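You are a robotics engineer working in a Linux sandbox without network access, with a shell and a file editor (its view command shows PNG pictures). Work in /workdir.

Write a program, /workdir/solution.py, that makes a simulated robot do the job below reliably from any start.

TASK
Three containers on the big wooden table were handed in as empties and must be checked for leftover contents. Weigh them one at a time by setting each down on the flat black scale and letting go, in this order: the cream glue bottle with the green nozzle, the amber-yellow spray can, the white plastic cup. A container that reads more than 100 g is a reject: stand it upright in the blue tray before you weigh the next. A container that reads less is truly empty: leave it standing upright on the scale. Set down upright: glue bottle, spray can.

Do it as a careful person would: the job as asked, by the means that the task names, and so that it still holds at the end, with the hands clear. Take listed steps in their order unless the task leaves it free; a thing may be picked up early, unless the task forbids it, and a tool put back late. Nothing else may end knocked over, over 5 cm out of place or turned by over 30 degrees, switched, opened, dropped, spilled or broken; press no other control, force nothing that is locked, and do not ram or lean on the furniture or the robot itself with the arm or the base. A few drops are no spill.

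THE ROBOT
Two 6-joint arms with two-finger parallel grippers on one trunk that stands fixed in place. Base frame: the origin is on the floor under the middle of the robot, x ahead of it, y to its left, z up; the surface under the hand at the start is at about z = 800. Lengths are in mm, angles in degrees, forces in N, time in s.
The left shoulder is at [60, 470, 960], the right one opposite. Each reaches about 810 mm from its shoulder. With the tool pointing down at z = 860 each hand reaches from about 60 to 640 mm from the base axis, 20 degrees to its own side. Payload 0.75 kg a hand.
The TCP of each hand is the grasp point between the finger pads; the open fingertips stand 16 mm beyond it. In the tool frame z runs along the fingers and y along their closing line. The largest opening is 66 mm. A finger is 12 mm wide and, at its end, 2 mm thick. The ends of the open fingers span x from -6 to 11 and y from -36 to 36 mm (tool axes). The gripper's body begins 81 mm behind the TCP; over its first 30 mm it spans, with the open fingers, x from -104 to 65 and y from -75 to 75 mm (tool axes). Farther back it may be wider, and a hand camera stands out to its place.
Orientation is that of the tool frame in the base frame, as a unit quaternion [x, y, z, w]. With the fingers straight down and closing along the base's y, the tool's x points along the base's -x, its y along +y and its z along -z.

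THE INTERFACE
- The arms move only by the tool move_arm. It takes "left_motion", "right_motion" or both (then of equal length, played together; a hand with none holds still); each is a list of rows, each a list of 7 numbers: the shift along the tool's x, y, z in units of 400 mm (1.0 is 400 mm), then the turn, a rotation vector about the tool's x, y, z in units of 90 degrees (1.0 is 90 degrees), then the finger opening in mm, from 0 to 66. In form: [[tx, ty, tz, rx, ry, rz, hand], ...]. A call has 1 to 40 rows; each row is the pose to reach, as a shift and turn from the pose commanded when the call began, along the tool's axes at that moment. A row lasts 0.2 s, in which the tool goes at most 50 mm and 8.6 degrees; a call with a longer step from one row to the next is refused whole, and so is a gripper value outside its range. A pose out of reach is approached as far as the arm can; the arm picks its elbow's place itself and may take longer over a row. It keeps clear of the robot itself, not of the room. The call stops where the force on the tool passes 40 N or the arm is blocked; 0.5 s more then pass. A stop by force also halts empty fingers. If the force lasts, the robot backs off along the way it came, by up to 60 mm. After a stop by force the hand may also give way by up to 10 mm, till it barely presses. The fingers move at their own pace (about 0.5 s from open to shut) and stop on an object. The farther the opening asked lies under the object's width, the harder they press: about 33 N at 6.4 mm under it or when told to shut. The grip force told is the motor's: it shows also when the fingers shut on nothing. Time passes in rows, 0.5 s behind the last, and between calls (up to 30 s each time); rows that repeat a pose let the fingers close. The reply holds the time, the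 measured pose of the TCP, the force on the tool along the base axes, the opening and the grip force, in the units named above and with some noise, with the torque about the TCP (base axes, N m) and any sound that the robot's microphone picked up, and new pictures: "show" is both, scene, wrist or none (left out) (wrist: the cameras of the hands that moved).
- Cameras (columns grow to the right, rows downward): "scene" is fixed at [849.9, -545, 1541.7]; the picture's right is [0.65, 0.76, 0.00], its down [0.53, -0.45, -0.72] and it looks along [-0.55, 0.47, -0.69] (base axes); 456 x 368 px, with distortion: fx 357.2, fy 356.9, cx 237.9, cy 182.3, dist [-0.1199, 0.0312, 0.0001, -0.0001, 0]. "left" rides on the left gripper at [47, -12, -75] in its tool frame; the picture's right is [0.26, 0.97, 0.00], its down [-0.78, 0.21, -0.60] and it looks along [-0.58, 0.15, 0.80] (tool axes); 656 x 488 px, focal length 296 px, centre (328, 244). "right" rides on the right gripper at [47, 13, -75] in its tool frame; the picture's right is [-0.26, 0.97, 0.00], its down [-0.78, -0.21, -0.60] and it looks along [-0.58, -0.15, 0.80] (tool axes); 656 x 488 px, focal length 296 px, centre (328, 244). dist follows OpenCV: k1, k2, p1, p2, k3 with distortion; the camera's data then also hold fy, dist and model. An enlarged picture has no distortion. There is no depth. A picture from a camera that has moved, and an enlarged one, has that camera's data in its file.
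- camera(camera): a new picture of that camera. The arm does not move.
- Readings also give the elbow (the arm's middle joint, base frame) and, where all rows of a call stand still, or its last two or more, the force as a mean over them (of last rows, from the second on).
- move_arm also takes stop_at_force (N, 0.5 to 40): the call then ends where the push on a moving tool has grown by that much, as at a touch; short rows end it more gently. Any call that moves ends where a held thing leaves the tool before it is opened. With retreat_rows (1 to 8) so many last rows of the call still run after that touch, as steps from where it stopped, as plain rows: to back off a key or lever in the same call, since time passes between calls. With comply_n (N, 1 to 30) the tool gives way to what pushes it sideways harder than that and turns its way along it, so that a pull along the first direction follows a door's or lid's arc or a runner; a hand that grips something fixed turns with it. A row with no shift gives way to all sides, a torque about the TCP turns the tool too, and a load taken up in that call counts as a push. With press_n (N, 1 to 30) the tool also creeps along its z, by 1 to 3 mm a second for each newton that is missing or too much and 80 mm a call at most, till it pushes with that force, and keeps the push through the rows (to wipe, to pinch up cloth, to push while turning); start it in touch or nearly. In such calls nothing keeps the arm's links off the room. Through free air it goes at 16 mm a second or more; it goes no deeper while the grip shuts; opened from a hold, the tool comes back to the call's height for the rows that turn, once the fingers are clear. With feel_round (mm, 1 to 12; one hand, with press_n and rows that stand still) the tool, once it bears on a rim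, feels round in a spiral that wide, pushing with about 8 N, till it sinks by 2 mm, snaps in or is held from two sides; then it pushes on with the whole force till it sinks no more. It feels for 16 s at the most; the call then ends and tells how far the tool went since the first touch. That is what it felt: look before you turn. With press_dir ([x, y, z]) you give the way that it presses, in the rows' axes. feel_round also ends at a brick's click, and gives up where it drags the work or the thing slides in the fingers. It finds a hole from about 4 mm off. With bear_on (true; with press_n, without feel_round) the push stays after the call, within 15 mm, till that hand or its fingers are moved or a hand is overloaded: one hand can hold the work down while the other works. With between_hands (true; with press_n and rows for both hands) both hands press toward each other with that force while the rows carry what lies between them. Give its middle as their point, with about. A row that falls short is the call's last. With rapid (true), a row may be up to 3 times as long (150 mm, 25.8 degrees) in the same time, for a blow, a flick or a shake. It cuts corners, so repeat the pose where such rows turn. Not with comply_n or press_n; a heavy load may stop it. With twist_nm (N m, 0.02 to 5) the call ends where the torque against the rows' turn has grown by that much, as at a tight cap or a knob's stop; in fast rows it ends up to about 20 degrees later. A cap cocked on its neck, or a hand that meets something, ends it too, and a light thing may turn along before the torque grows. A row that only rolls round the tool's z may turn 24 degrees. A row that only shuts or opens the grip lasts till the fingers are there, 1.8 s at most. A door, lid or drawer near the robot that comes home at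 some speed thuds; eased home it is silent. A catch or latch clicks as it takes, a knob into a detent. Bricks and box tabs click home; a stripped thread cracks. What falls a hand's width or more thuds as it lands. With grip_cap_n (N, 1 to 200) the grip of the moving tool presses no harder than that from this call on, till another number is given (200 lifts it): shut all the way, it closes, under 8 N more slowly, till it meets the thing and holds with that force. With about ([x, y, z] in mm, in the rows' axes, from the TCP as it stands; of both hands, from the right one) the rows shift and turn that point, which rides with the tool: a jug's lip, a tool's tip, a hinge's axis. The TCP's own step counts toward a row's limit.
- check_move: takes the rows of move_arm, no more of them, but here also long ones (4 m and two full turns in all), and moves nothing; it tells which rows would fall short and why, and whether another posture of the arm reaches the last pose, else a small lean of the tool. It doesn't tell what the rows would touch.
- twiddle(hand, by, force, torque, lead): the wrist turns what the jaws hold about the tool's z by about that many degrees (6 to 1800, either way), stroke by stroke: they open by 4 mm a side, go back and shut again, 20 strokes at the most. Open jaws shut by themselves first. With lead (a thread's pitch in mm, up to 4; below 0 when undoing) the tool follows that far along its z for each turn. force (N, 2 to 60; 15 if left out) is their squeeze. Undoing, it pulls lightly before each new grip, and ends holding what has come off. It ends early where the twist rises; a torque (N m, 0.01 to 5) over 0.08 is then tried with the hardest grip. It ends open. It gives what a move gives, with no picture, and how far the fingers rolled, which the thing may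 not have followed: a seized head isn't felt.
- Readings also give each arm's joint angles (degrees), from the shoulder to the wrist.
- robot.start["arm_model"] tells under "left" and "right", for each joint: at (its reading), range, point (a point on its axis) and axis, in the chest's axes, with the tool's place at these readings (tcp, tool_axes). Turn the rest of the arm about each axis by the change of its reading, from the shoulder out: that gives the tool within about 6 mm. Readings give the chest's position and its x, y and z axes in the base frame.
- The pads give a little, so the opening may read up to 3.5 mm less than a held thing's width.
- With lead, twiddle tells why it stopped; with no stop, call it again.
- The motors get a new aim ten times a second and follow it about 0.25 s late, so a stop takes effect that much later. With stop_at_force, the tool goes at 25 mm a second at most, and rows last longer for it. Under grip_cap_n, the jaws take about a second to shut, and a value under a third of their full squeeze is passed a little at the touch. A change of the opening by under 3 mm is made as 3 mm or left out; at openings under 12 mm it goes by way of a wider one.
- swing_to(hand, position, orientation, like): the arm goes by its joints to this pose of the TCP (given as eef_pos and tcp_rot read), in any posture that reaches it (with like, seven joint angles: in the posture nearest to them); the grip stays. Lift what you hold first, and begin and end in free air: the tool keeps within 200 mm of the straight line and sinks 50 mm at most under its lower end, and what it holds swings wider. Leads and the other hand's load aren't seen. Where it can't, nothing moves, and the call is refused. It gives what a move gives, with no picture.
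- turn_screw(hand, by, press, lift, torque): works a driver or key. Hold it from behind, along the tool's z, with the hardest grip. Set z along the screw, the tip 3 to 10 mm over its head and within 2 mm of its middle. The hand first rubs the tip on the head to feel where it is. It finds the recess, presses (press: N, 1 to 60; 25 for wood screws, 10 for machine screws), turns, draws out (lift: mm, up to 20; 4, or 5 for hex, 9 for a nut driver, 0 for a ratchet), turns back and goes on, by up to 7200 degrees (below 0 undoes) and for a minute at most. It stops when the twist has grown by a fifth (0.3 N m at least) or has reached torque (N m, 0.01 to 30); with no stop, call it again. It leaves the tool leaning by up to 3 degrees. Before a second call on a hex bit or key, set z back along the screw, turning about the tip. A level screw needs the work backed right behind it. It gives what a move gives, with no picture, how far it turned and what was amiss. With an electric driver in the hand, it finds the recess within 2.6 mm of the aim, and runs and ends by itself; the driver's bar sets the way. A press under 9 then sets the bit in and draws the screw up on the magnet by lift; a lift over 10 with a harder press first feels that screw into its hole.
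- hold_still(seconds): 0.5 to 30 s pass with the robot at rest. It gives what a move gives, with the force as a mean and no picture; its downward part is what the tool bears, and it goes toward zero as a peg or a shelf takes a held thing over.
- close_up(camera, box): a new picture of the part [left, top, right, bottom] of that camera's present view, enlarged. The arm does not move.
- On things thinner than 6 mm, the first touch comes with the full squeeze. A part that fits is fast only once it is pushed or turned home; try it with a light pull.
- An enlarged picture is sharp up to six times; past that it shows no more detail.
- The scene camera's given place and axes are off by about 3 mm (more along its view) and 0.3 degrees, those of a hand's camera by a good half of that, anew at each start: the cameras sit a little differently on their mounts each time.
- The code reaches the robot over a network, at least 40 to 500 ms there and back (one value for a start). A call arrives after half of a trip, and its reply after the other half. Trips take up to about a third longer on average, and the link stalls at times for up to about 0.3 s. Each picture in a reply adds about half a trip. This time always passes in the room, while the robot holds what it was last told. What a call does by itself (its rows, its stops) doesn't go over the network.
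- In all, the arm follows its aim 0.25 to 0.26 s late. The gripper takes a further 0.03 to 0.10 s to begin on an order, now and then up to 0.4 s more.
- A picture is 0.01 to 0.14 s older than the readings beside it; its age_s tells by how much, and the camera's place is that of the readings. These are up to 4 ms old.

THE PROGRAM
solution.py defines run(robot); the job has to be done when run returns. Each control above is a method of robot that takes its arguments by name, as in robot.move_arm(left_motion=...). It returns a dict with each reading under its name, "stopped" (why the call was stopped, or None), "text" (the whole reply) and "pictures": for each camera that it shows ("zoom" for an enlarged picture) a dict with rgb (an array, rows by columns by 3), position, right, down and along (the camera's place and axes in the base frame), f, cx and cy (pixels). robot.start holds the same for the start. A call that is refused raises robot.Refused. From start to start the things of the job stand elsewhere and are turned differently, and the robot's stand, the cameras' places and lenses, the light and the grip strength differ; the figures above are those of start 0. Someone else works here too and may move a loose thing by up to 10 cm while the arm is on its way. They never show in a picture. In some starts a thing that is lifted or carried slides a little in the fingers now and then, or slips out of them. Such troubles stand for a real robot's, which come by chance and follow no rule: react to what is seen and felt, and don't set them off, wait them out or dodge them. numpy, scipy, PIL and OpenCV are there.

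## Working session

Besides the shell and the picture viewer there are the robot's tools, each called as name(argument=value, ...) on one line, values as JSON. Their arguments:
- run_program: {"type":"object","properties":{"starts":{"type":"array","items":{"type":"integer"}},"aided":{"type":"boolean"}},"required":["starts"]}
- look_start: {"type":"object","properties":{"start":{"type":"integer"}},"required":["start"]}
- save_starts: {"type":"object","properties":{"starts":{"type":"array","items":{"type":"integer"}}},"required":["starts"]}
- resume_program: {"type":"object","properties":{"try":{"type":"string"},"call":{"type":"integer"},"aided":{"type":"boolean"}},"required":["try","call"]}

Start 0 reads:
clock: 0.0
left_eef_pos: [274.5, 94.8, 1055.5]
left_tcp_rot: [0.001, 1.0, 0.006, -0.003]
left_ft_force: [0.4, -0.4, -1.3]
left_torque: [0.01, 0.0, -0.01]
left_gripper_width: 66.0
left_finger_force: 0.1
left_joint angles: [60.3, 15.1, 0.0, 70.9, 0.0, 94.8, 60.1]
left_elbow: [127.0, 352.2, 1233.9]
right_eef_pos: [274.7, -90.5, 1073.8]
right_tcp_rot: [-0.001, 1.0, -0.004, -0.003]
right_ft_force: [0.1, 0.1, 0.8]
right_torque: [0.03, 0.01, 0.03]
right_gripper_width: 66.0
right_finger_force: 0.1
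right_joint angles: [60.4, 16.3, 0.0, 65.6, 0.2, 98.7, 60.3]
right_elbow: [130.0, -347.0, 1231.0]
chest position: [-0.2, 0.0, 960.0]
chest axes: [[1.0, -0.0002, 0.0], [0.0002, 1.0, 0.0], [0.0, 0.0, 1.0]]
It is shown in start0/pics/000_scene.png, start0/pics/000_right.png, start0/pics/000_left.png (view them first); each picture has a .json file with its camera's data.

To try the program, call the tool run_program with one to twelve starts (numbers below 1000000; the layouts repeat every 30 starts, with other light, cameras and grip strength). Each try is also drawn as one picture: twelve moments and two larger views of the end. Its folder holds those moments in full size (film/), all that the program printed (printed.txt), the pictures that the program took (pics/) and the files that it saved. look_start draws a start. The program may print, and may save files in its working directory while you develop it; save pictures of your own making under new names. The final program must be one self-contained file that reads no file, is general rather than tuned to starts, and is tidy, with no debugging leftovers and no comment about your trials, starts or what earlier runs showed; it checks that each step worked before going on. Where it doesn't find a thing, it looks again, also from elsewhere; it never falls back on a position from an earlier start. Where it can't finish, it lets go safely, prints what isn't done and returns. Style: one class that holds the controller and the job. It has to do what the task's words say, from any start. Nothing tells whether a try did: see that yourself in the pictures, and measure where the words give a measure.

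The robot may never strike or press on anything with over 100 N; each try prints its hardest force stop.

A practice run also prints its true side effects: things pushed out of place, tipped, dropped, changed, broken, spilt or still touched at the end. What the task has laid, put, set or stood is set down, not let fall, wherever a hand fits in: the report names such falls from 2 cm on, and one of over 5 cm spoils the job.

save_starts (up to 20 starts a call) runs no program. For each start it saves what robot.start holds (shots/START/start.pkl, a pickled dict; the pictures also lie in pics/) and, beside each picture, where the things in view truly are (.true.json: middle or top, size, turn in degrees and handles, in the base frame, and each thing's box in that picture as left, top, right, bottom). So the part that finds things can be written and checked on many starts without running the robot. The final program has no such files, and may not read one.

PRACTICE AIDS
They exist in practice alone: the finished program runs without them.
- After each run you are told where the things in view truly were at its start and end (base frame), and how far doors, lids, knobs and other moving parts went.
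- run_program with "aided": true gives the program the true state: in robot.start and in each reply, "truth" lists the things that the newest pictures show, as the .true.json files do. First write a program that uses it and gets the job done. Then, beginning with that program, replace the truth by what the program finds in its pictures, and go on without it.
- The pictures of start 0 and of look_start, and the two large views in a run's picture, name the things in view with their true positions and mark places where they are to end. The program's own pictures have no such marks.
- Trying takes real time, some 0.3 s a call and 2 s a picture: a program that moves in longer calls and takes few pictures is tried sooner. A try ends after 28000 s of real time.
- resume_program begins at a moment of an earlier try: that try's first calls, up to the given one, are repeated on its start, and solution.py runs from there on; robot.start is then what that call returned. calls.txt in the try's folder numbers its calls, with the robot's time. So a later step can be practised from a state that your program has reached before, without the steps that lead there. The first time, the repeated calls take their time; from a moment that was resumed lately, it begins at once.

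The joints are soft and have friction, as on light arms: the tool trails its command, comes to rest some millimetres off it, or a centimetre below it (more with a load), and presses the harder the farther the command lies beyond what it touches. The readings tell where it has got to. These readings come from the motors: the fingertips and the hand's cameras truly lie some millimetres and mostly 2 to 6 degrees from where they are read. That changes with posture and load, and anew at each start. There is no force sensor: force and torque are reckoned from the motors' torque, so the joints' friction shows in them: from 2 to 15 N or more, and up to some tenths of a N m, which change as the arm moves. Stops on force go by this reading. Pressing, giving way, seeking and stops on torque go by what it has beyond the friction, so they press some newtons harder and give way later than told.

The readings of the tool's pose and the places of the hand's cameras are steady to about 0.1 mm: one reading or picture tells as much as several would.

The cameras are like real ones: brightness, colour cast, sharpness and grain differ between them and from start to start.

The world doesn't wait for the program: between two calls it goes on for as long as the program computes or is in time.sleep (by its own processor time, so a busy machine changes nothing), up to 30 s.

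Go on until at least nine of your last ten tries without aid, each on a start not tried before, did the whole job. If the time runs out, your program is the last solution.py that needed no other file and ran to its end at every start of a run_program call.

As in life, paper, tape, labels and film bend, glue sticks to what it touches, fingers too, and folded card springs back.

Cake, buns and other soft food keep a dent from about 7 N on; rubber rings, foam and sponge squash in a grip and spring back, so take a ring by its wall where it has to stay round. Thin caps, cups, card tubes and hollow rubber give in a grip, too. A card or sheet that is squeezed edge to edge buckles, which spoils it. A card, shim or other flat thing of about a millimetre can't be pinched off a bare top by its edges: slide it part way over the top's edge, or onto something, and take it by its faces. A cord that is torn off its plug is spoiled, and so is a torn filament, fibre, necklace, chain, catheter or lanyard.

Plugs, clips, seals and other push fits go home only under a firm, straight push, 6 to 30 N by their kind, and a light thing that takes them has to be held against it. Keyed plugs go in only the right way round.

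```bash
cd /workdir; ls -laR . | head -50; cat start0/pics/*.json; nproc; free -g; python3 -V
```

```text
.:
total 16
drwxr-xr-x  4 agent agent 4096 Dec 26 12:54 .
drwxr-xr-x 22 root  root  4096 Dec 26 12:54 ..
drwxr-xr-x  2 agent agent 4096 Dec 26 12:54 pics
drwxr-xr-x  3 agent agent 4096 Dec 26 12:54 start0

./pics:
total 8
drwxr-xr-x 2 agent agent 4096 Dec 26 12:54 .
drwxr-xr-x 4 agent agent 4096 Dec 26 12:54 ..

./start0:
total 12
drwxr-xr-x 3 agent agent 4096 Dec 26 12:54 .
drwxr-xr-x 4 agent agent 4096 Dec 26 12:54 ..
drwxr-xr-x 2 agent agent 4096 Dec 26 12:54 pics

./start0/pics:
total 1176
drwxr-xr-x 2 agent agent   4096 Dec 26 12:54 .
drwxr-xr-x 3 agent agent   4096 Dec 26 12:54 ..
-rw-r--r-- 1 agent agent    195 Jan  1  1970 000_left.json
-rw-r--r-- 1 agent agent 459964 Jan  1  1970 000_left.png
-rw-r--r-- 1 agent agent    197 Jan  1  1970 000_right.json
-rw-r--r-- 1 agent agent 459273 Jan  1  1970 000_right.png
-rw-r--r-- 1 agent agent    275 Jan  1  1970 000_scene.json
-rw-r--r-- 1 agent agent 254059 Jan  1  1970 000_scene.png
{"position": [227.3, 81.1, 1130.4], "right": [-0.2548, 0.9669, 0.0121], "down": [0.7787, 0.1978, 0.5954], "along": [0.5734, 0.1611, -0.8033], "f": 295.8, "cx": 328.0, "cy": 244.0, "age_s": 0.078}{"position": [228.1, -77.0, 1149.3], "right": [0.2543, 0.9671, -0.0098], "down": [0.7799, -0.199, 0.5934], "along": [0.5719, -0.1585, -0.8048], "f": 295.8, "cx": 328.0, "cy": 244.0, "age_s": 0.094}{"position": [849.9, -545.0, 1541.7], "right": [0.6531, 0.7573, 0.0], "down": [0.5251, -0.4529, -0.7205], "along": [-0.5456, 0.4705, -0.6935], "f": 357.2, "cx": 237.9, "cy": 182.3, "fy": 356.9, "dist": [-0.1199, 0.0312, 0.0001, -0.0001, 0], "model": "radial", "age_s": 0.082}2
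               total        used        free      shared  buff/cache   available
Mem:               3           0           3           0           0           3
Swap:              0           0           0
Python 3.13.15
```

View /workdir/start0/pics/000_scene.png

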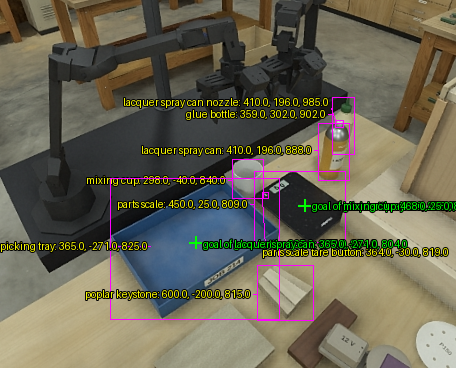

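View /workdir/start0/pics/000_right.png

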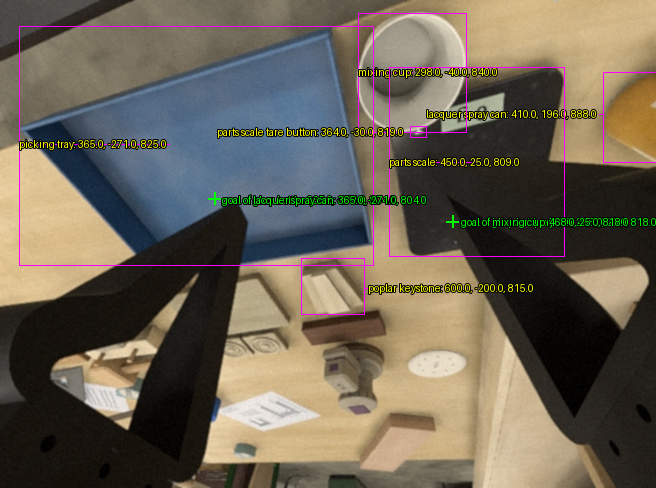

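View /workdir/start0/pics/000_left.png

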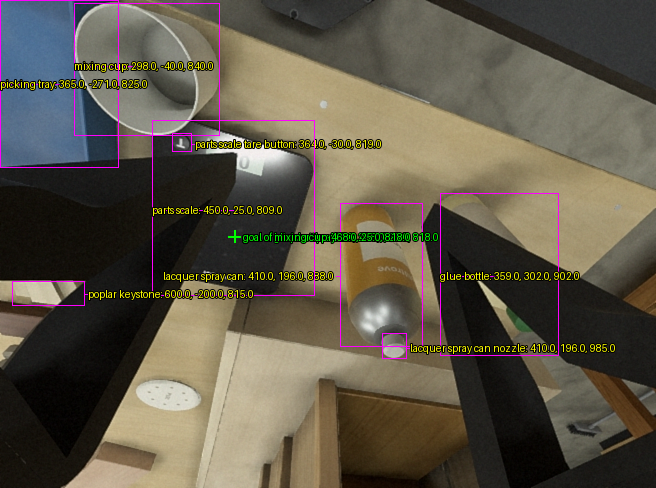

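save_starts(starts=[0,1,2,3,4,5,6,7,8,9,10,11,12,13,14,15,16,17,18,19])

```text
shots/0: start.pkl, pics/000_scene.true.json, pics/000_right.true.json, pics/000_left.true.json
shots/1: start.pkl, pics/000_scene.true.json, pics/000_right.true.json, pics/000_left.true.json
shots/2: start.pkl, pics/000_scene.true.json, pics/000_right.true.json, pics/000_left.true.json
shots/3: start.pkl, pics/000_scene.true.json, pics/000_right.true.json, pics/000_left.true.json
shots/4: start.pkl, pics/000_scene.true.json, pics/000_right.true.json, pics/000_left.true.json
shots/5: start.pkl, pics/000_scene.true.json, pics/000_right.true.json, pics/000_left.true.json
shots/6: start.pkl, pics/000_scene.true.json, pics/000_right.true.json, pics/000_left.true.json
shots/7: start.pkl, pics/000_scene.true.json, pics/000_right.true.json, pics/000_left.true.json
shots/8: start.pkl, pics/000_scene.true.json, pics/000_right.true.json, pics/000_left.true.json
shots/9: start.pkl, pics/000_scene.true.json, pics/000_right.true.json, pics/000_left.true.json
shots/10: start.pkl, pics/000_scene.true.json, pics/000_right.true.json, pics/000_left.true.json
shots/11: start.pkl, pics/000_scene.true.json, pics/000_right.true.json, pics/000_left.true.json
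shots/12: start.pkl, pics/000_scene.true.json, pics/000_right.true.json, pics/000_left.true.json
shots/13: start.pkl, pics/000_scene.true.json, pics/000_right.true.json, pics/000_left.true.json
shots/14: start.pkl, pics/000_scene.true.json, pics/000_right.true.json, pics/000_left.true.json
shots/15: start.pkl, pics/000_scene.true.json, pics/000_right.true.json, pics/000_left.true.json
shots/16: start.pkl, pics/000_scene.true.json, pics/000_right.true.json, pics/000_left.true.json
shots/17: start.pkl, pics/000_scene.true.json, pics/000_right.true.json, pics/000_left.true.json
shots/18: start.pkl, pics/000_scene.true.json, pics/000_right.true.json, pics/000_left.true.json
shots/19: start.pkl, pics/000_scene.true.json, pics/000_right.true.json, pics/000_left.true.json
```

```bash
cd /workdir; ls -R shots | head -40; cat shots/0/pics/*.true.json | head -150
```

```text
shots:
0
1
10
11
12
13
14
15
16
17
18
19
2
3
4
5
6
7
8
9

shots/0:
pics
start.pkl

shots/0/pics:
000_left.json
000_left.png
000_left.true.json
000_right.json
000_right.png
000_right.true.json
000_scene.json
000_scene.png
000_scene.true.json

shots/1:
pics
start.pkl
{"time_s": 0.0, "things": [{"name": "glue bottle", "centre": [359.0, 302.0, 902.0], "size": [61.0, 61.0, 205.0], "yaw": 25.0, "tilt": 0, "foot_top_z": [800.0, 1005.0], "box": [440, 193, 558, 355]}, {"name": "parts scale pan", "top": [468.0, 25.0, 818.0], "size": [146.0, 140.0], "yaw": -90.0}, {"name": "picking tray", "top": [365.0, -271.0, 804.0], "size": [328.0, 228.0], "yaw": 88.0}, {"name": "lacquer spray can", "centre": [410.0, 196.0, 888.0], "size": [64.0, 64.0, 176.0], "yaw": -102.0, "tilt": 0, "foot_top_z": [800.0, 976.0], "handles": [[410.0, 196.0, 890.0]], "box": [340, 203, 422, 346]}, {"name": "mixing cup", "centre": [298.0, -40.0, 840.0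], "size": [84.0, 82.0, 80.0], "yaw": -90.0, "tilt": 0, "foot_top_z": [800.0, 880.0], "box": [74, 3, 219, 135]}, {"name": "lacquer spray can nozzle", "centre": [410.0, 196.0, 985.0], "handles": [[410.0, 196.0, 992.0]], "moves": "slides", "axis": [0.0, 0.0, -1.0], "now": -0.0, "shut_open": [0.0, 5.0], "box": [382, 333, 406, 358]}, {"name": "parts scale tare button", "centre": [364.0, -30.0, 819.0], "handles": [[364.0, -30.0, 821.0]], "moves": "slides", "axis": [0.0, 0.0, -1.0], "now": -0.0, "shut_open": [0.0, 2.0], "box": [172, 133, 191, 151]}, {"name": "parts scale", "centre": [450.0, 25.0, 809.0], "size": [170.0, 220.0, 18.0], "yaw": -90.0, "tilt": 0, "foot_top_z": [800.0, 818.0], "box": [152, 120, 314, 295]}, {"name": "picking tray", "centre": [365.0, -271.0, 825.0], "size": [340.0, 240.0, 50.0], "yaw": 88.0, "tilt": 0, "foot_top_z": [800.0, 850.0], "box": [0, 0, 118, 167]}, {"name": "poplar keystone", "centre": [600.0, -200.0, 815.0], "size": [90.0, 100.0, 31.0], "yaw": -85.0, "tilt": 0, "foot_top_z": [800.0, 831.0], "box": [12, 281, 84, 305]}]}{"time_s": 0.0, "things": [{"name": "glue bottle", "centre": [359.0, 302.0, 902.0], "size": [61.0, 61.0, 205.0], "yaw": 25.0, "tilt": 0, "foot_top_z": [800.0, 1005.0]}, {"name": "parts scale pan", "top": [468.0, 25.0, 818.0], "size": [146.0, 140.0], "yaw": -90.0}, {"name": "picking tray", "top": [365.0, -271.0, 804.0], "size": [328.0, 228.0], "yaw": 88.0}, {"name": "lacquer spray can", "centre": [410.0, 196.0, 888.0], "size": [64.0, 64.0, 176.0], "yaw": -102.0, "tilt": 0, "foot_top_z": [800.0, 976.0], "handles": [[410.0, 196.0, 890.0]], "box": [603, 72, 656, 162]}, {"name": "mixing cup", "centre": [298.0, -40.0, 840.0], "size": [84.0, 82.0, 80.0], "yaw": -90.0, "tilt": 0, "foot_top_z": [800.0, 880.0], "box": [358, 13, 466, 132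]}, {"name": "lacquer spray can nozzle", "centre": [410.0, 196.0, 985.0], "handles": [[410.0, 196.0, 992.0]], "moves": "slides", "axis": [0.0, 0.0, -1.0], "now": -0.0, "shut_open": [0.0, 5.0]}, {"name": "parts scale tare button", "centre": [364.0, -30.0, 819.0], "handles": [[364.0, -30.0, 821.0]], "moves": "slides", "axis": [0.0, 0.0, -1.0], "now": -0.0, "shut_open": [0.0, 2.0], "box": [410, 126, 426, 137]}, {"name": "parts scale", "centre": [450.0, 25.0, 809.0], "size": [170.0, 220.0, 18.0], "yaw": -90.0, "tilt": 0, "foot_top_z": [800.0, 818.0], "box": [389, 67, 564, 256]}, {"name": "picking tray", "centre": [365.0, -271.0, 825.0], "size": [340.0, 240.0, 50.0], "yaw": 88.0, "tilt": 0, "foot_top_z": [800.0, 850.0], "box": [19, 26, 373, 265]}, {"name": "poplar keystone", "centre": [600.0, -200.0, 815.0], "size": [90.0, 100.0, 31.0], "yaw": -85.0, "tilt": 0, "foot_top_z": [800.0, 831.0], "box": [301, 258, 364, 314]}]}{"time_s": 0.0, "things": [{"name": "glue bottle", "centre": [359.0, 302.0, 902.0], "size": [61.0, 61.0, 205.0], "yaw": 25.0, "tilt": 0, "foot_top_z": [800.0, 1005.0], "box": [332, 97, 354, 154]}, {"name": "parts scale pan", "top": [468.0, 25.0, 818.0], "size": [146.0, 140.0], "yaw": -90.0}, {"name": "picking tray", "top": [365.0, -271.0, 804.0], "size": [328.0, 228.0], "yaw": 88.0}, {"name": "lacquer spray can", "centre": [410.0, 196.0, 888.0], "size": [64.0, 64.0, 176.0], "yaw": -102.0, "tilt": 0, "foot_top_z": [800.0, 976.0], "handles": [[410.0, 196.0, 890.0]], "box": [318, 123, 349, 180]}, {"name": "mixing cup", "centre": [298.0, -40.0, 840.0], "size": [84.0, 82.0, 80.0], "yaw": -90.0, "tilt": 0, "foot_top_z": [800.0, 880.0], "box": [232, 159, 263, 198]}, {"name": "lacquer spray can nozzle", "centre": [410.0, 196.0, 985.0], "handles": [[410.0, 196.0, 992.0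]], "moves": "slides", "axis": [0.0, 0.0, -1.0], "now": -0.0, "shut_open": [0.0, 5.0], "box": [335, 120, 343, 127]}, {"name": "parts scale tare button", "centre": [364.0, -30.0, 819.0], "handles": [[364.0, -30.0, 821.0]], "moves": "slides", "axis": [0.0, 0.0, -1.0], "now": -0.0, "shut_open": [0.0, 2.0], "box": [262, 192, 268, 198]}, {"name": "parts scale", "centre": [450.0, 25.0, 809.0], "size": [170.0, 220.0, 18.0], "yaw": -90.0, "tilt": 0, "foot_top_z": [800.0, 818.0], "box": [254, 171, 345, 242]}, {"name": "picking tray", "centre": [365.0, -271.0, 825.0], "size": [340.0, 240.0, 50.0], "yaw": 88.0, "tilt": 0, "foot_top_z": [800.0, 850.0], "box": [110, 178, 279, 319]}, {"name": "poplar keystone", "centre": [600.0, -200.0, 815.0], "size": [90.0, 100.0, 31.0], "yaw": -85.0, "tilt": 0, "foot_top_z": [800.0, 831.0], "box": [257, 265, 313, 320]}]}
```

save_starts(starts=[20,21,22,23,24,25,26,27,28,29,30,31,32,33,34,35,36,37,38,39])

```text
shots/20: start.pkl, pics/000_scene.true.json, pics/000_right.true.json, pics/000_left.true.json
shots/21: start.pkl, pics/000_scene.true.json, pics/000_right.true.json, pics/000_left.true.json
shots/22: start.pkl, pics/000_scene.true.json, pics/000_right.true.json, pics/000_left.true.json
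shots/23: start.pkl, pics/000_scene.true.json, pics/000_right.true.json, pics/000_left.true.json
shots/24: start.pkl, pics/000_scene.true.json, pics/000_right.true.json, pics/000_left.true.json
shots/25: start.pkl, pics/000_scene.true.json, pics/000_right.true.json, pics/000_left.true.json
shots/26: start.pkl, pics/000_scene.true.json, pics/000_right.true.json, pics/000_left.true.json
shots/27: start.pkl, pics/000_scene.true.json, pics/000_right.true.json, pics/000_left.true.json
shots/28: start.pkl, pics/000_scene.true.json, pics/000_right.true.json, pics/000_left.true.json
shots/29: start.pkl, pics/000_scene.true.json, pics/000_right.true.json, pics/000_left.true.json
shots/30: start.pkl, pics/000_scene.true.json, pics/000_right.true.json, pics/000_left.true.json
shots/31: start.pkl, pics/000_scene.true.json, pics/000_right.true.json, pics/000_left.true.json
shots/32: start.pkl, pics/000_scene.true.json, pics/000_right.true.json, pics/000_left.true.json
shots/33: start.pkl, pics/000_scene.true.json, pics/000_right.true.json, pics/000_left.true.json
shots/34: start.pkl, pics/000_scene.true.json, pics/000_right.true.json, pics/000_left.true.json
shots/35: start.pkl, pics/000_scene.true.json, pics/000_right.true.json, pics/000_left.true.json
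shots/36: start.pkl, pics/000_scene.true.json, pics/000_right.true.json, pics/000_left.true.json
shots/37: start.pkl, pics/000_scene.true.json, pics/000_right.true.json, pics/000_left.true.json
shots/38: start.pkl, pics/000_scene.true.json, pics/000_right.true.json, pics/000_left.true.json
shots/39: start.pkl, pics/000_scene.true.json, pics/000_right.true.json, pics/000_left.true.json
```

```bash
cd /workdir; cat > tab.py <<'E'
import json,pickle,glob,numpy as np
for s in range(40):
    T={}
    for c in ['scene','left','right']:
        for t in json.load(open(f'shots/{s}/pics/000_{c}.true.json'))['things']:
            T.setdefault(t['name'],t)
    st=pickle.load(open(f'shots/{s}/start.pkl','rb'))
    print(s, 'cam',np.round(st['pictures']['scene']['position']), st['pictures']['scene']['rgb'].shape,round(st['pictures']['scene']['f']), st['left_eef_pos'],st['right_eef_pos'], st['chest position'] if 'chest position' in st else '')
    for k,t in T.items():
        print('    ',k,t.get('centre',t.get('top')),t.get('size'),t.get('yaw'),t.get('foot_top_z',''))
E
python3 tab.py | head -150; python3 -c "
import pickle
st=pickle.load(open('shots/0/start.pkl','rb'))
for k,v in st.items():
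    if k=='pictures':
        for c,p in v.items(): print(c,{a:(b if a!='rgb' else b.shape) for a,b in p.items()})
    else: print(k,':',v)
"
```

```text
0 cam [ 850. -545. 1542.] (368, 456, 3) 357 [274.5, 94.8, 1055.5] [274.7, -90.5, 1073.8] [-0.2, 0.0, 960.0]
     glue bottle [359.0, 302.0, 902.0] [61.0, 61.0, 205.0] 25.0 [800.0, 1005.0]
     parts scale pan [468.0, 25.0, 818.0] [146.0, 140.0] -90.0 
     picking tray [365.0, -271.0, 804.0] [328.0, 228.0] 88.0 
     lacquer spray can [410.0, 196.0, 888.0] [64.0, 64.0, 176.0] -102.0 [800.0, 976.0]
     mixing cup [298.0, -40.0, 840.0] [84.0, 82.0, 80.0] -90.0 [800.0, 880.0]
     lacquer spray can nozzle [410.0, 196.0, 985.0] None None 
     parts scale tare button [364.0, -30.0, 819.0] None None 
     parts scale [450.0, 25.0, 809.0] [170.0, 220.0, 18.0] -90.0 [800.0, 818.0]
     poplar keystone [600.0, -200.0, 815.0] [90.0, 100.0, 31.0] -85.0 [800.0, 831.0]
1 cam [ 776.  309. 1647.] (368, 456, 3) 437 [321.3, 150.0, 1063.1] [340.0, -98.8, 1025.5] [-0.0, 0.0, 960.1]
     glue bottle [327.0, 249.0, 902.0] [61.0, 61.0, 205.0] 80.0 [800.0, 1005.0]
     parts scale pan [418.0, 75.0, 818.0] [146.0, 140.0] -90.0 
     picking tray [350.0, -250.0, 804.0] [328.0, 228.0] -90.0 
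     lacquer spray can [444.0, 272.0, 888.0] [64.0, 64.0, 176.0] -37.0 [800.0, 976.0]
     mixing cup [248.0, 10.0, 840.0] [84.0, 82.0, 80.0] -90.0 [800.0, 880.0]
     lacquer spray can nozzle [444.0, 272.0, 985.0] None None 
     parts scale tare button [314.0, 20.0, 819.0] None None 
     parts scale [400.0, 75.0, 809.0] [170.0, 220.0, 18.0] -90.0 [800.0, 818.0]
     poplar keystone [550.0, -150.0, 815.0] [90.0, 100.0, 31.0] -85.0 [800.0, 831.0]
     walnut test board [680.0, -160.0, 811.0] [160.0, 60.0, 22.0] -87.0 [800.0, 822.0]
     rough poplar panel [570.0, -360.0, 809.0] [200.0, 140.0, 18.0] -88.0 [800.0, 818.0]
     sander battery pack [734.0, -177.0, 880.0] [70.0, 46.0, 40.0] 10.0 [860.0, 900.0]
2 cam [ 946. -376. 1654.] (368, 456, 3) 392 [286.9, 44.5, 1073.1] [352.5, -224.9, 1027.8] [0.1, -0.1, 959.9]
     glue bottle [338.0, 130.0, 902.0] [61.0, 61.0, 205.0] -168.0 [800.0, 1005.0]
     parts scale pan [468.0, -25.0, 818.0] [146.0, 140.0] -90.0 
     picking tray [354.0, -395.0, 804.0] [328.0, 228.0] 83.0 
     lacquer spray can [380.0, 243.0, 888.0] [64.0, 64.0, 176.0] -132.0 [800.0, 976.0]
     mixing cup [298.0, -90.0, 840.0] [84.0, 82.0, 80.0] -90.0 [800.0, 880.0]
     lacquer spray can nozzle [380.0, 243.0, 985.0] None None 
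     parts scale tare button [364.0, -80.0, 819.0] None None 
     parts scale [450.0, -25.0, 809.0] [170.0, 220.0, 18.0] -90.0 [800.0, 818.0]
     poplar keystone [600.0, -250.0, 815.0] [90.0, 100.0, 31.0] -85.0 [800.0, 831.0]
     rough poplar panel [620.0, -460.0, 809.0] [200.0, 140.0, 18.0] -88.0 [800.0, 818.0]
     walnut test board [730.0, -260.0, 811.0] [160.0, 60.0, 22.0] -87.0 [800.0, 822.0]
3 cam [ 891.  -19. 1685.] (368, 456, 3) 389 [286.5, 46.7, 1053.1] [391.1, -281.7, 1059.6] [0.0, -0.2, 959.9]
     glue bottle [382.0, 161.0, 902.0] [61.0, 61.0, 205.0] -20.0 [800.0, 1005.0]
     parts scale pan [468.0, -25.0, 818.0] [146.0, 140.0] -90.0 
     picking tray [376.0, -372.0, 804.0] [328.0, 228.0] -88.0 
     lacquer spray can [510.0, 175.0, 888.0] [64.0, 64.0, 176.0] 153.0 [800.0, 976.0]
     mixing cup [298.0, -90.0, 840.0] [84.0, 82.0, 80.0] -90.0 [800.0, 880.0]
     lacquer spray can nozzle [510.0, 175.0, 985.0] None None 
     parts scale tare button [364.0, -80.0, 819.0] None None 
     parts scale [450.0, -25.0, 809.0] [170.0, 220.0, 18.0] -90.0 [800.0, 818.0]
     poplar keystone [600.0, -250.0, 815.0] [90.0, 100.0, 31.0] -85.0 [800.0, 831.0]
     rough poplar panel [620.0, -460.0, 809.0] [200.0, 140.0, 18.0] -88.0 [800.0, 818.0]
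     walnut test board [730.0, -260.0, 811.0] [160.0, 60.0, 22.0] -87.0 [800.0, 822.0]
     sander battery pack [784.0, -277.0, 880.0] [70.0, 46.0, 40.0] 10.0 [860.0, 900.0]
4 cam [ 821. -831. 1531.] (368, 456, 3) 426 [348.0, 67.1, 1024.8] [354.3, -222.4, 1077.7] [-0.0, 0.1, 960.0]
     glue bottle [316.0, 259.0, 902.0] [61.0, 61.0, 205.0] 11.0 [800.0, 1005.0]
     parts scale pan [468.0, -25.0, 818.0] [146.0, 140.0] -90.0 
     picking tray [387.0, -465.0, 804.0] [328.0, 228.0] -84.0 
     lacquer spray can [496.0, 275.0, 888.0] [64.0, 64.0, 176.0] 20.0 [800.0, 976.0]
     mixing cup [298.0, -90.0, 840.0] [84.0, 82.0, 80.0] -90.0 [800.0, 880.0]
     parts scale [450.0, -25.0, 809.0] [170.0, 220.0, 18.0] -90.0 [800.0, 818.0]
     parts scale tare button [364.0, -80.0, 819.0] None None 
     lacquer spray can nozzle [496.0, 275.0, 985.0] None None 
     poplar keystone [600.0, -250.0, 815.0] [90.0, 100.0, 31.0] -85.0 [800.0, 831.0]
     rough poplar panel [620.0, -460.0, 809.0] [200.0, 140.0, 18.0] -88.0 [800.0, 818.0]
5 cam [ 679. -768. 1473.] (368, 456, 3) 324 [259.2, 130.7, 1100.0] [328.0, -132.0, 1027.5] [-0.0, -0.0, 960.0]
     glue bottle [349.0, 363.0, 902.0] [61.0, 61.0, 205.0] -145.0 [800.0, 1005.0]
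     parts scale pan [468.0, 75.0, 818.0] [146.0, 140.0] -90.0 
     picking tray [368.0, -277.0, 804.0] [328.0, 228.0] -100.0 
     lacquer spray can [503.0, 208.0, 888.0] [64.0, 64.0, 176.0] -93.0 [800.0, 976.0]
     mixing cup [298.0, 10.0, 840.0] [84.0, 82.0, 80.0] -90.0 [800.0, 880.0]
     parts scale tare button [364.0, 20.0, 819.0] None None 
     lacquer spray can nozzle [503.0, 208.0, 985.0] None None 
     parts scale [450.0, 75.0, 809.0] [170.0, 220.0, 18.0] -90.0 [800.0, 818.0]
     poplar keystone [600.0, -150.0, 815.0] [90.0, 100.0, 31.0] -85.0 [800.0, 831.0]
     rough poplar panel [620.0, -360.0, 809.0] [200.0, 140.0, 18.0] -88.0 [800.0, 818.0]
6 cam [ 933. -353. 1594.] (368, 456, 3) 366 [260.6, 127.6, 1077.1] [328.6, -131.4, 1027.2] [0.1, -0.0, 959.7]
     glue bottle [368.0, 219.0, 902.0] [61.0, 61.0, 205.0] 57.0 [800.0, 1005.0]
     parts scale pan [468.0, 75.0, 818.0] [146.0, 140.0] -90.0 
     picking tray [345.0, -283.0, 804.0] [328.0, 228.0] 92.0 
     lacquer spray can [523.0, 310.0, 888.0] [64.0, 64.0, 176.0] 178.0 [800.0, 976.0]
     mixing cup [298.0, 10.0, 840.0] [84.0, 82.0, 80.0] -90.0 [800.0, 880.0]
     parts scale tare button [364.0, 20.0, 819.0] None None 
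     parts scale [450.0, 75.0, 809.0] [170.0, 220.0, 18.0] -90.0 [800.0, 818.0]
     lacquer spray can nozzle [523.0, 310.0, 985.0] None None 
     poplar keystone [600.0, -150.0, 815.0] [90.0, 100.0, 31.0] -85.0 [800.0, 831.0]
     rough poplar panel [620.0, -360.0, 809.0] [200.0, 140.0, 18.0] -88.0 [800.0, 818.0]
7 cam [1079. -283. 1507.] (368, 456, 3) 403 [312.4, 168.1, 1108.9] [276.8, -86.6, 1085.3] [0.0, 0.0, 960.0]
     glue bottle [447.0, 314.0, 902.0] [61.0, 61.0, 205.0] -111.0 [800.0, 1005.0]
     parts scale pan [518.0, 75.0, 818.0] [146.0, 140.0] -90.0 
     picking tray [424.0, -230.0, 804.0] [328.0, 228.0] -95.0 
     lacquer spray can [563.0, 293.0, 888.0] [64.0, 64.0, 176.0] 73.0 [800.0, 976.0]
     mixing cup [348.0, 10.0, 840.0] [84.0, 82.0, 80.0] -90.0 [800.0, 880.0]
     lacquer spray can nozzle [563.0, 293.0, 985.0] None None 
     parts scale tare button [414.0, 20.0, 819.0] None None 
     parts scale [500.0, 75.0, 809.0] [170.0, 220.0, 18.0] -90.0 [800.0, 818.0]
8 cam [ 959. -415. 1647.] (368, 456, 3) 390 [281.3, 71.2, 1046.7] [298.2, -191.6, 1134.8] [0.1, 0.0, 959.8]
     glue bottle [362.0, 210.0, 902.0] [61.0, 61.0, 205.0] 27.0 [800.0, 1005.0]
     parts scale pan [468.0, -25.0, 818.0] [146.0, 140.0] -90.0 
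     picking tray [385.0, -408.0, 804.0] [328.0, 228.0] -82.0 
     lacquer spray can [501.0, 203.0, 888.0] [64.0, 64.0, 176.0] 102.0 [800.0, 976.0]
     mixing cup [298.0, -90.0, 840.0] [84.0, 82.0, 80.0] -90.0 [800.0, 880.0]
     lacquer spray can nozzle [501.0, 203.0, 985.0] None None 
     parts scale tare button [364.0, -80.0, 819.0] None None 
     parts scale [450.0, -25.0, 809.0] [170.0, 220.0, 18.0] -90.0 [800.0, 818.0]
     poplar keystone [600.0, -250.0, 815.0] [90.0, 100.0, 31.0] -85.0 [800.0, 831.0]
9 cam [1492. -848. 1931.] (368, 456, 3) 460 [339.2, 103.0, 1026.0] [314.6, -162.9, 1082.8] [-0.1, -0.1, 959.9]
     glue bottle [365.0, 148.0, 902.0] [61.0, 61.0, 205.0] 160.0 [800.0, 1005.0]
     parts scale pan [468.0, -25.0, 818.0] [146.0, 140.0] -90.0 
     picking tray [370.0, -354.0, 804.0] [328.0, 228.0] 90.0 
     lacquer spray can [470.0, 244.0, 888.0] [64.0, 64.0, 176.0] -1.0 [800.0, 976.0]
     mixing cup [298.0, -90.0, 840.0] [84.0, 82.0, 80.0] -90.0 [800.0, 880.0]
     parts scale tare button [364.0, -80.0, 819.0] None None 
     parts scale [450.0, -25.0, 809.0] [170.0, 220.0, 18.0] -90.0 [800.0, 818.0]
     poplar keystone [600.0, -250.0, 815.0] [90.0, 100.0, 31.0] -85.0 [800.0, 831.0]
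10 cam [1089. -214. 1605.] (368, 456, 3) 351 [324.5, 141.7, 1058.2] [368.1, -196.3, 1026.8] [0.2, 0.1, 959.9]
     glue bottle [431.0, 209.0, 902.0] [61.0, 61.0, 205.0] 56.0 [800.0, 1005.0]
     parts scale pan [518.0, 25.0, 818.0] [146.0, 140.0] -90.0 
     picking tray [409.0, -380.0, 804.0] [328.0, 228.0] -101.0 
     lacquer spray can [538.0, 255.0, 888.0] [64.0, 64.0, 176.0] 108.0 [800.0, 976.0]
     mixing cup [348.0, -40.0, 840.0] [84.0, 82.0, 80.0] -90.0 [800.0, 880.0]
     lacquer spray can nozzle [538.0, 255.0, 985.0] None None 
     parts scale tare button [414.0, -30.0, 819.0] None None 
     parts scale [500.0, 25.0, 809.0] [170.0, 220.0, 18.0] -90.0 [800.0, 818.0]
     poplar keystone [650.0, -200.0, 815.0] [90.0, 100.0, 31.0] -85.0 [800.0, 831.0]
     rough poplar panel [670.0, -410.0, 809.0] [200.0, 140.0, 18.0] -88.0 [800.0, 818.0]
11 cam [ 838. -373. 1704.] (368, 456, 3) 389 [285.8, 51.7, 1083.3] [349.6, -230.0, 1074.8] [-0.0, 0.1, 959.9]
     glue bottle [317.0, 190.0, 902.0] [61.0, 61.0, 205.0] -41.0 [800.0, 1005.0]
     parts scale pan [468.0, -25.0, 818.0] [146.0, 140.0] -90.0 
     picking tray [356.0, -377.0, 804.0] [328.0, 228.0] -95.0 
     lacquer spray can [466.0, 147.0, 888.0] [64.0, 64.0, 176.0] 76.0 [800.0, 976.0]
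     mixing cup [298.0, -90.0, 840.0] [84.0, 82.0, 80.0] -90.0 [800.0, 880.0]
     lacquer spray can nozzle [466.0, 147.0, 985.0] None None 
     parts scale tare button [364.0, -80.0, 819.0] None None 
     parts scale [450.0, -25.0, 809.0] [170.0, 220.0, 18.0] -90.0 [800.0, 818.0]
     poplar keystone [600.0, -250.0, 815.0] [90.0, 100.0, 31.0] -85.0 [800.0, 831.0]
     rough poplar panel [620.0, -460.0, 809.0] [200.0, 140.0, 18.0] -88.0 [800.0, 818.0]
12 cam [1111.  -33. 1547.] (368, 456, 3) 363 [279.7, 77.7, 1070.3] [365.0, -204.2, 1027.0] [0.1, 0.0, 959.9]
     glue bottle [382.0, 289.0, 902.0] [61.0, 61.0, 205.0] -1.0 [800.0, 1005.0]
     parts scale pan [518.0, 25.0, 818.0] [146.0, 140.0] -90.0 
     picking tray [430.0, -320.0, 804.0] [328.0, 228.0] -85.0 
     lacquer spray can [484.0, 187.0, 888.0] [64.0, 64.0, 176.0] -175.0 [800.0, 976.0]
     mixing cup [348.0, -40.0, 840.0] [84.0, 82.0, 80.0] -90.0 [800.0, 880.0]
     lacquer spray can nozzle [484.0, 187.0, 985.0] None None 
     parts scale tare button [414.0, -30.0, 819.0] None None 
     parts scale [500.0, 25.0, 809.0] [170.0, 220.0, 18.0] -90.0 [800.0, 818.0]
     poplar keystone [650.0, -200.0, 815.0] [90.0, 100.0, 31.0] -85.0 [800.0, 831.0]
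     rough poplar panel [670.0, -410.0, 809.0] [200.0, 140.0, 18.0] -88.0 [800.0, 818.0]
13 cam [ 925. -499. 1513.] (368, 456, 3) 354 [282.5, 66.6, 1080.9] [338.6, -245.6, 1093.5] [0.1, 0.2, 960.1]
     glue bottle [274.0, 168.0, 902.0] [61.0, 61.0, 205.0] -138.0 [800.0, 1005.0]
     parts scale pan [418.0, -25.0, 818.0] [146.0, 140.0] -90.0 
     picking tray [350.0, -350.0, 804.0] [328.0, 228.0] -90.0 
     lacquer spray can [436.0, 224.0, 888.0] [64.0, 64.0, 176.0] 151.0 [800.0, 976.0]
     mixing cup [248.0, -90.0, 840.0] [84.0, 82.0, 80.0] -90.0 [800.0, 880.0]
     lacquer spray can nozzle [436.0, 224.0, 985.0] None None 
     parts scale tare button [314.0, -80.0, 819.0] None None 
stopped : None
text : clock: 0.0
left_eef_pos: [274.5, 94.8, 1055.5]
left_tcp_rot: [0.001, 1.0, 0.006, -0.003]
left_ft_force: [0.4, -0.4, -1.3]
left_torque: [0.01, 0.0, -0.01]
left_gripper_width: 66.0
left_finger_force: 0.1
left_joint angles: [60.3, 15.1, 0.0, 70.9, 0.0, 94.8, 60.1]
left_elbow: [127.0, 352.2, 1233.9]
right_eef_pos: [274.7, -90.5, 1073.8]
right_tcp_rot: [-0.001, 1.0, -0.004, -0.003]
right_ft_force: [0.1, 0.1, 0.8]
right_torque: [0.03, 0.01, 0.03]
right_gripper_width: 66.0
right_finger_force: 0.1
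right_joint angles: [60.4, 16.3, 0.0, 65.6, 0.2, 98.7, 60.3]
right_elbow: [130.0, -347.0, 1231.0]
chest position: [-0.2, 0.0, 960.0]
chest axes: [[1.0, -0.0002, 0.0], [0.0002, 1.0, 0.0], [0.0, 0.0, 1.0]]
clock : 0.0
left_eef_pos : [274.5, 94.8, 1055.5]
left_tcp_rot : [0.001, 1.0, 0.006, -0.003]
left_ft_force : [0.4, -0.4, -1.3]
left_torque : [0.01, 0.0, -0.01]
left_gripper_width : 66.0
left_finger_force : 0.1
left_joint angles : [60.3, 15.1, 0.0, 70.9, 0.0, 94.8, 60.1]
left_elbow : [127.0, 352.2, 1233.9]
right_eef_pos : [274.7, -90.5, 1073.8]
right_tcp_rot : [-0.001, 1.0, -0.004, -0.003]
right_ft_force : [0.1, 0.1, 0.8]
right_torque : [0.03, 0.01, 0.03]
right_gripper_width : 66.0
right_finger_force : 0.1
right_joint angles : [60.4, 16.3, 0.0, 65.6, 0.2, 98.7, 60.3]
right_elbow : [130.0, -347.0, 1231.0]
chest position : [-0.2, 0.0, 960.0]
chest axes : [[1.0, -0.0002, 0.0], [0.0002, 1.0, 0.0], [0.0, 0.0, 1.0]]
scene {'position': array([ 849.9, -545. , 1541.7]), 'right': array([0.6531, 0.7573, 0.    ]), 'down': array([ 0.5251, -0.4529, -0.7205]), 'along': array([-0.5456,  0.4705, -0.6935]), 'f': 357.2, 'cx': 237.9, 'cy': 182.3, 'fy': 356.9, 'dist': array([-1.199e-01,  3.120e-02,  1.000e-04, -1.000e-04,  0.000e+00]), 'model': 'radial', 'age_s': 0.082, 'rgb': (368, 456, 3)}
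right {'position': array([ 228.1,  -77. , 1149.3]), 'right': array([ 0.2543,  0.9671, -0.0098]), 'down': array([ 0.7799, -0.199 ,  0.5934]), 'along': array([ 0.5719, -0.1585, -0.8048]), 'f': 295.8, 'cx': 328.0, 'cy': 244.0, 'age_s': 0.094, 'rgb': (488, 656, 3)}
left {'position': array([ 227.3,   81.1, 1130.4]), 'right': array([-0.2548,  0.9669,  0.0121]), 'down': array([0.7787, 0.1978, 0.5954]), 'along': array([ 0.5734,  0.1611, -0.8033]), 'f': 295.8, 'cx': 328.0, 'cy': 244.0, 'age_s': 0.078, 'rgb': (488, 656, 3)}
arm_model : {'left': {'at': [60.27, 15.07, 0.0, 70.9, -0.03, 94.76, 60.14], 'range': [[-175.0, 175.0], [-104.0, 70.0], [0.0, 0.0], [2.0, 178.0], [-175.0, 175.0], [-105.0, 126.0], [-175.0, 175.0]], 'point': [[60.0, 470.0, -48.0], [60.0, 470.0, 0.0], [60.0, 470.0, 0.0], [127.2, 352.3, 274.2], [226.2, 179.1, 288.2], [275.6, 92.5, 295.2], [275.0, 93.7, 190.5]], 'axis': [[0.0, 0.0, -1.0], [0.8684, 0.4959, 0.0], [0.0, 0.0, 0.0], [0.8684, 0.4959, 0.0], [-0.4947, 0.8662, -0.0701], [0.8683, 0.496, 0.0005], [0.0059, -0.0114, 0.9999]], 'slides': [False, False, False, False, False, False, False], 'tcp': [274.5, 94.7, 95.5], 'tool_axes': [[-1.0, 0.0013, 0.0051], [0.0014, 0.9999, 0.0114], [-0.0051, 0.0114, -0.9999]]}, 'right': {'at': [60.44, 16.26, 0.0, 65.65, 0.16, 98.73, 60.33], 'range': [[-175.0, 175.0], [-104.0, 70.0], [0.0, 0.0], [2.0, 178.0], [-175.0, 175.0], [-105.0, 126.0], [-175.0, 175.0]], 'point': [[60.0, -470.0, -48.1], [60.0, -470.0, 0.0], [60.0, -470.0, 0.0], [129.7, -347.2, 271.3], [227.3, -175.0, 299.5], [276.2, -88.8, 313.5], [275.4, -89.7, 208.8]], 'axis': [[0.0, 0.0, 1.0], [-0.8698, 0.4934, 0.0], [0.0, 0.0, 0.0], [-0.8698, 0.4934, 0.0], [0.4885, 0.8612, 0.1407], [-0.87, 0.493, 0.0028], [-0.0079, -0.0083, -0.9999]], 'slides': [False, False, False, False, False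, False, False], 'tcp': [274.7, -90.5, 113.8], 'tool_axes': [[-1.0, -0.0015, 0.0071], [-0.0016, 1.0, -0.0083], [-0.0071, -0.0083, -0.9999]]}}Traceback (most recent call last):
  File "/workdir/tab.py", line 10, in <module>
    print('    ',k,t.get('centre',t.get('top')),t.get('size'),t.get('yaw'),t.get('foot_top_z',''))
    ~~~~~^^^^^^^^^^^^^^^^^^^^^^^^^^^^^^^^^^^^^^^^^^^^^^^^^^^^^^^^^^^^^^^^^^^^^^^^^^^^^^^^^^^^^^^^^
BrokenPipeError: [Errno 32] Broken pipe
```

```bash
cd /workdir; cat > tab.py <<'E'
import json,pickle,glob,numpy as np
for s in range(40):
    T={}
    for c in ['scene','left','right']:
        for t in json.load(open(f'shots/{s}/pics/000_{c}.true.json'))['things']:
            T.setdefault(t['name'],t)
    st=pickle.load(open(f'shots/{s}/start.pkl','rb'))
    o=f"{s:2d} cam {np.round(st['pictures']['scene']['position']).astype(int)} f{round(st['pictures']['scene']['f'])} "
    for k in ['glue bottle','lacquer spray can','mixing cup','parts scale','picking tray']:
        t=T.get(k)
        if t: p=t.get('centre',t.get('top')); o+=f" {k[:6]} {int(p[0])},{int(p[1])},{int(p[2])}" + (f" y{int(t['yaw'])}" if k in('parts scale','picking tray') else '')
        else: o+=' none'
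    print(o, set(tuple(T[k]['size']) for k in ['glue bottle','lacquer spray can','mixing cup','parts scale'] if k in T)==set([(61,61,205),(64,64,176),(84,82,80),(170,220,18)]))
E
python3 tab.py
python3 - <<'E'
from PIL import Image
for k in range(2):
    W=Image.new('RGB',(456*4,368*4))
    for i in range(16):
        s=k*16+i
        W.paste(Image.open(f'/workdir/shots/{s}/pics/000_scene.png'),((i%4)*456,(i//4)*368))
    W.save(f'/workdir/m_scene{k}.png')
E
```

```text
 0 cam [ 850 -545 1542] f357  glue b 359,302,902 lacque 410,196,888 mixing 298,-40,840 parts  450,25,809 y-90 pickin 365,-271,804 y88 True
 1 cam [ 776  309 1647] f437  glue b 327,249,902 lacque 444,272,888 mixing 248,10,840 parts  400,75,809 y-90 pickin 350,-250,804 y-90 True
 2 cam [ 946 -376 1654] f392  glue b 338,130,902 lacque 380,243,888 mixing 298,-90,840 parts  450,-25,809 y-90 pickin 354,-395,804 y83 True
 3 cam [ 891  -19 1685] f389  glue b 382,161,902 lacque 510,175,888 mixing 298,-90,840 parts  450,-25,809 y-90 pickin 376,-372,804 y-88 True
 4 cam [ 821 -831 1531] f426  glue b 316,259,902 lacque 496,275,888 mixing 298,-90,840 parts  450,-25,809 y-90 pickin 387,-465,804 y-84 True
 5 cam [ 679 -768 1473] f324  glue b 349,363,902 lacque 503,208,888 mixing 298,10,840 parts  450,75,809 y-90 pickin 368,-277,804 y-100 True
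 6 cam [ 933 -353 1594] f366  glue b 368,219,902 lacque 523,310,888 mixing 298,10,840 parts  450,75,809 y-90 pickin 345,-283,804 y92 True
 7 cam [1079 -283 1507] f403  glue b 447,314,902 lacque 563,293,888 mixing 348,10,840 parts  500,75,809 y-90 pickin 424,-230,804 y-95 True
 8 cam [ 959 -415 1647] f390  glue b 362,210,902 lacque 501,203,888 mixing 298,-90,840 parts  450,-25,809 y-90 pickin 385,-408,804 y-82 True
 9 cam [1492 -848 1931] f460  glue b 365,148,902 lacque 470,244,888 mixing 298,-90,840 parts  450,-25,809 y-90 pickin 370,-354,804 y90 True
10 cam [1089 -214 1605] f351  glue b 431,209,902 lacque 538,255,888 mixing 348,-40,840 parts  500,25,809 y-90 pickin 409,-380,804 y-101 True
11 cam [ 838 -373 1704] f389  glue b 317,190,902 lacque 466,147,888 mixing 298,-90,840 parts  450,-25,809 y-90 pickin 356,-377,804 y-95 True
12 cam [1111  -33 1547] f363  glue b 382,289,902 lacque 484,187,888 mixing 348,-40,840 parts  500,25,809 y-90 pickin 430,-320,804 y-85 True
13 cam [ 925 -499 1513] f354  glue b 274,168,902 lacque 436,224,888 mixing 248,-90,840 parts  400,-25,809 y-90 pickin 350,-350,804 y-90 True
14 cam [1103 -443 1954] f460  glue b 358,259,902 lacque 443,383,888 mixing 298,10,840 parts  450,75,809 y-90 pickin 386,-271,804 y-99 True
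15 cam [ 901  -42 1732] f361  glue b 389,288,902 lacque 496,299,888 mixing 298,-40,840 parts  450,25,809 y-90 pickin 375,-312,804 y-96 True
16 cam [ 903 -320 1767] f362  glue b 392,176,902 lacque 497,238,888 mixing 360,-139,840 parts  500,25,809 y-90 pickin 417,-409,804 y-100 True
17 cam [ 911 -760 1483] f340  glue b 366,151,902 lacque 493,213,888 mixing 298,-90,840 parts  450,-25,809 y-90 pickin 371,-424,804 y74 True
18 cam [1058 -458 1991] f457  glue b 401,188,902 lacque 572,289,888 mixing 348,-40,840 parts  500,25,809 y-90 pickin 450,-300,804 y-90 True
19 cam [ -94  366 1682] f393  glue b 308,231,902 lacque 451,259,888 mixing 248,10,840 parts  400,75,809 y-90 pickin 335,-240,804 y85 True
20 cam [ 917 -523 1555] f365  glue b 391,280,902 lacque 494,222,888 mixing 298,-40,840 parts  450,25,809 y-90 pickin 361,-325,804 y84 True
21 cam [ 960 -155 1661] f389  glue b 374,243,902 lacque 518,292,888 mixing 348,10,840 parts  500,75,809 y-90 pickin 404,-259,804 y-95 True
22 cam [ 882  134 1797] f353  glue b 374,213,902 lacque 449,305,888 mixing 348,-40,840 parts  500,25,809 y-90 pickin 448,-417,804 y-94 True
23 cam [ 913 -348 1638] f360  glue b 339,173,902 lacque 507,308,888 mixing 298,-40,840 parts  450,25,809 y-90 pickin 362,-298,804 y85 True
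24 cam [ 869  264 1681] f392  glue b 369,291,902 lacque 544,222,888 mixing 348,10,840 parts  500,75,809 y-90 pickin 450,-250,804 y-90 True
25 cam [1128  -61 1606] f341  glue b 422,233,902 lacque 439,334,888 mixing 348,-40,840 parts  500,25,809 y-90 pickin 409,-397,804 y90 True
26 cam [1153 -310 1449] f390  glue b 392,168,902 lacque 414,275,888 mixing 348,-40,840 parts  500,25,809 y-90 pickin 414,-317,804 y-78 True
27 cam [1084 -180 1635] f364  glue b 477,202,902 lacque 534,326,888 mixing 348,-40,840 parts  500,25,809 y-90 pickin 452,-325,804 y-93 True
28 cam [1274 -653 1691] f460  glue b 436,303,902 lacque 487,180,888 mixing 348,-40,840 parts  500,25,809 y-90 pickin 450,-300,804 y-90 True
29 cam [ 739 -587 1715] f307  glue b 338,215,902 lacque 452,282,888 mixing 298,-90,840 parts  450,-25,809 y-90 pickin 395,-375,804 y95 True
30 cam [ 975 -761 1800] f453  glue b 359,302,902 lacque 410,196,888 mixing 298,-40,840 parts  450,25,809 y-90 pickin 365,-271,804 y88 True
31 cam [1278 -192 1727] f460  glue b 327,249,902 lacque 444,272,888 mixing 248,10,840 parts  400,75,809 y-90 pickin 350,-250,804 y-90 True
32 cam [ 957  -48 1678] f363  glue b 338,130,902 lacque 380,243,888 mixing 298,-90,840 parts  450,-25,809 y-90 pickin 354,-395,804 y83 True
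33 cam [ 864 -428 1669] f380  glue b 382,161,902 lacque 510,175,888 mixing 298,-90,840 parts  450,-25,809 y-90 pickin 376,-372,804 y-88 True
34 cam [ 723  547 1562] f392  glue b 316,259,902 lacque 496,275,888 mixing 298,-90,840 parts  450,-25,809 y-90 pickin 387,-465,804 y-84 True
35 cam [ 967 -364 1606] f365  glue b 349,363,902 lacque 503,208,888 mixing 298,10,840 parts  450,75,809 y-90 pickin 368,-277,804 y-100 True
36 cam [1059 -288 1470] f363  glue b 368,219,902 lacque 523,310,888 mixing 298,10,840 parts  450,75,809 y-90 pickin 345,-283,804 y92 True
37 cam [1044 -300 1542] f391  glue b 447,314,902 lacque 563,293,888 mixing 348,10,840 parts  500,75,809 y-90 pickin 424,-230,804 y-95 True
38 cam [ 848 -703 1568] f321  glue b 362,210,902 lacque 501,203,888 mixing 298,-90,840 parts  450,-25,809 y-90 pickin 385,-408,804 y-82 True
39 cam [ 852 -501 1635] f341  glue b 365,148,902 lacque 470,244,888 mixing 298,-90,840 parts  450,-25,809 y-90 pickin 370,-354,804 y90 True
```

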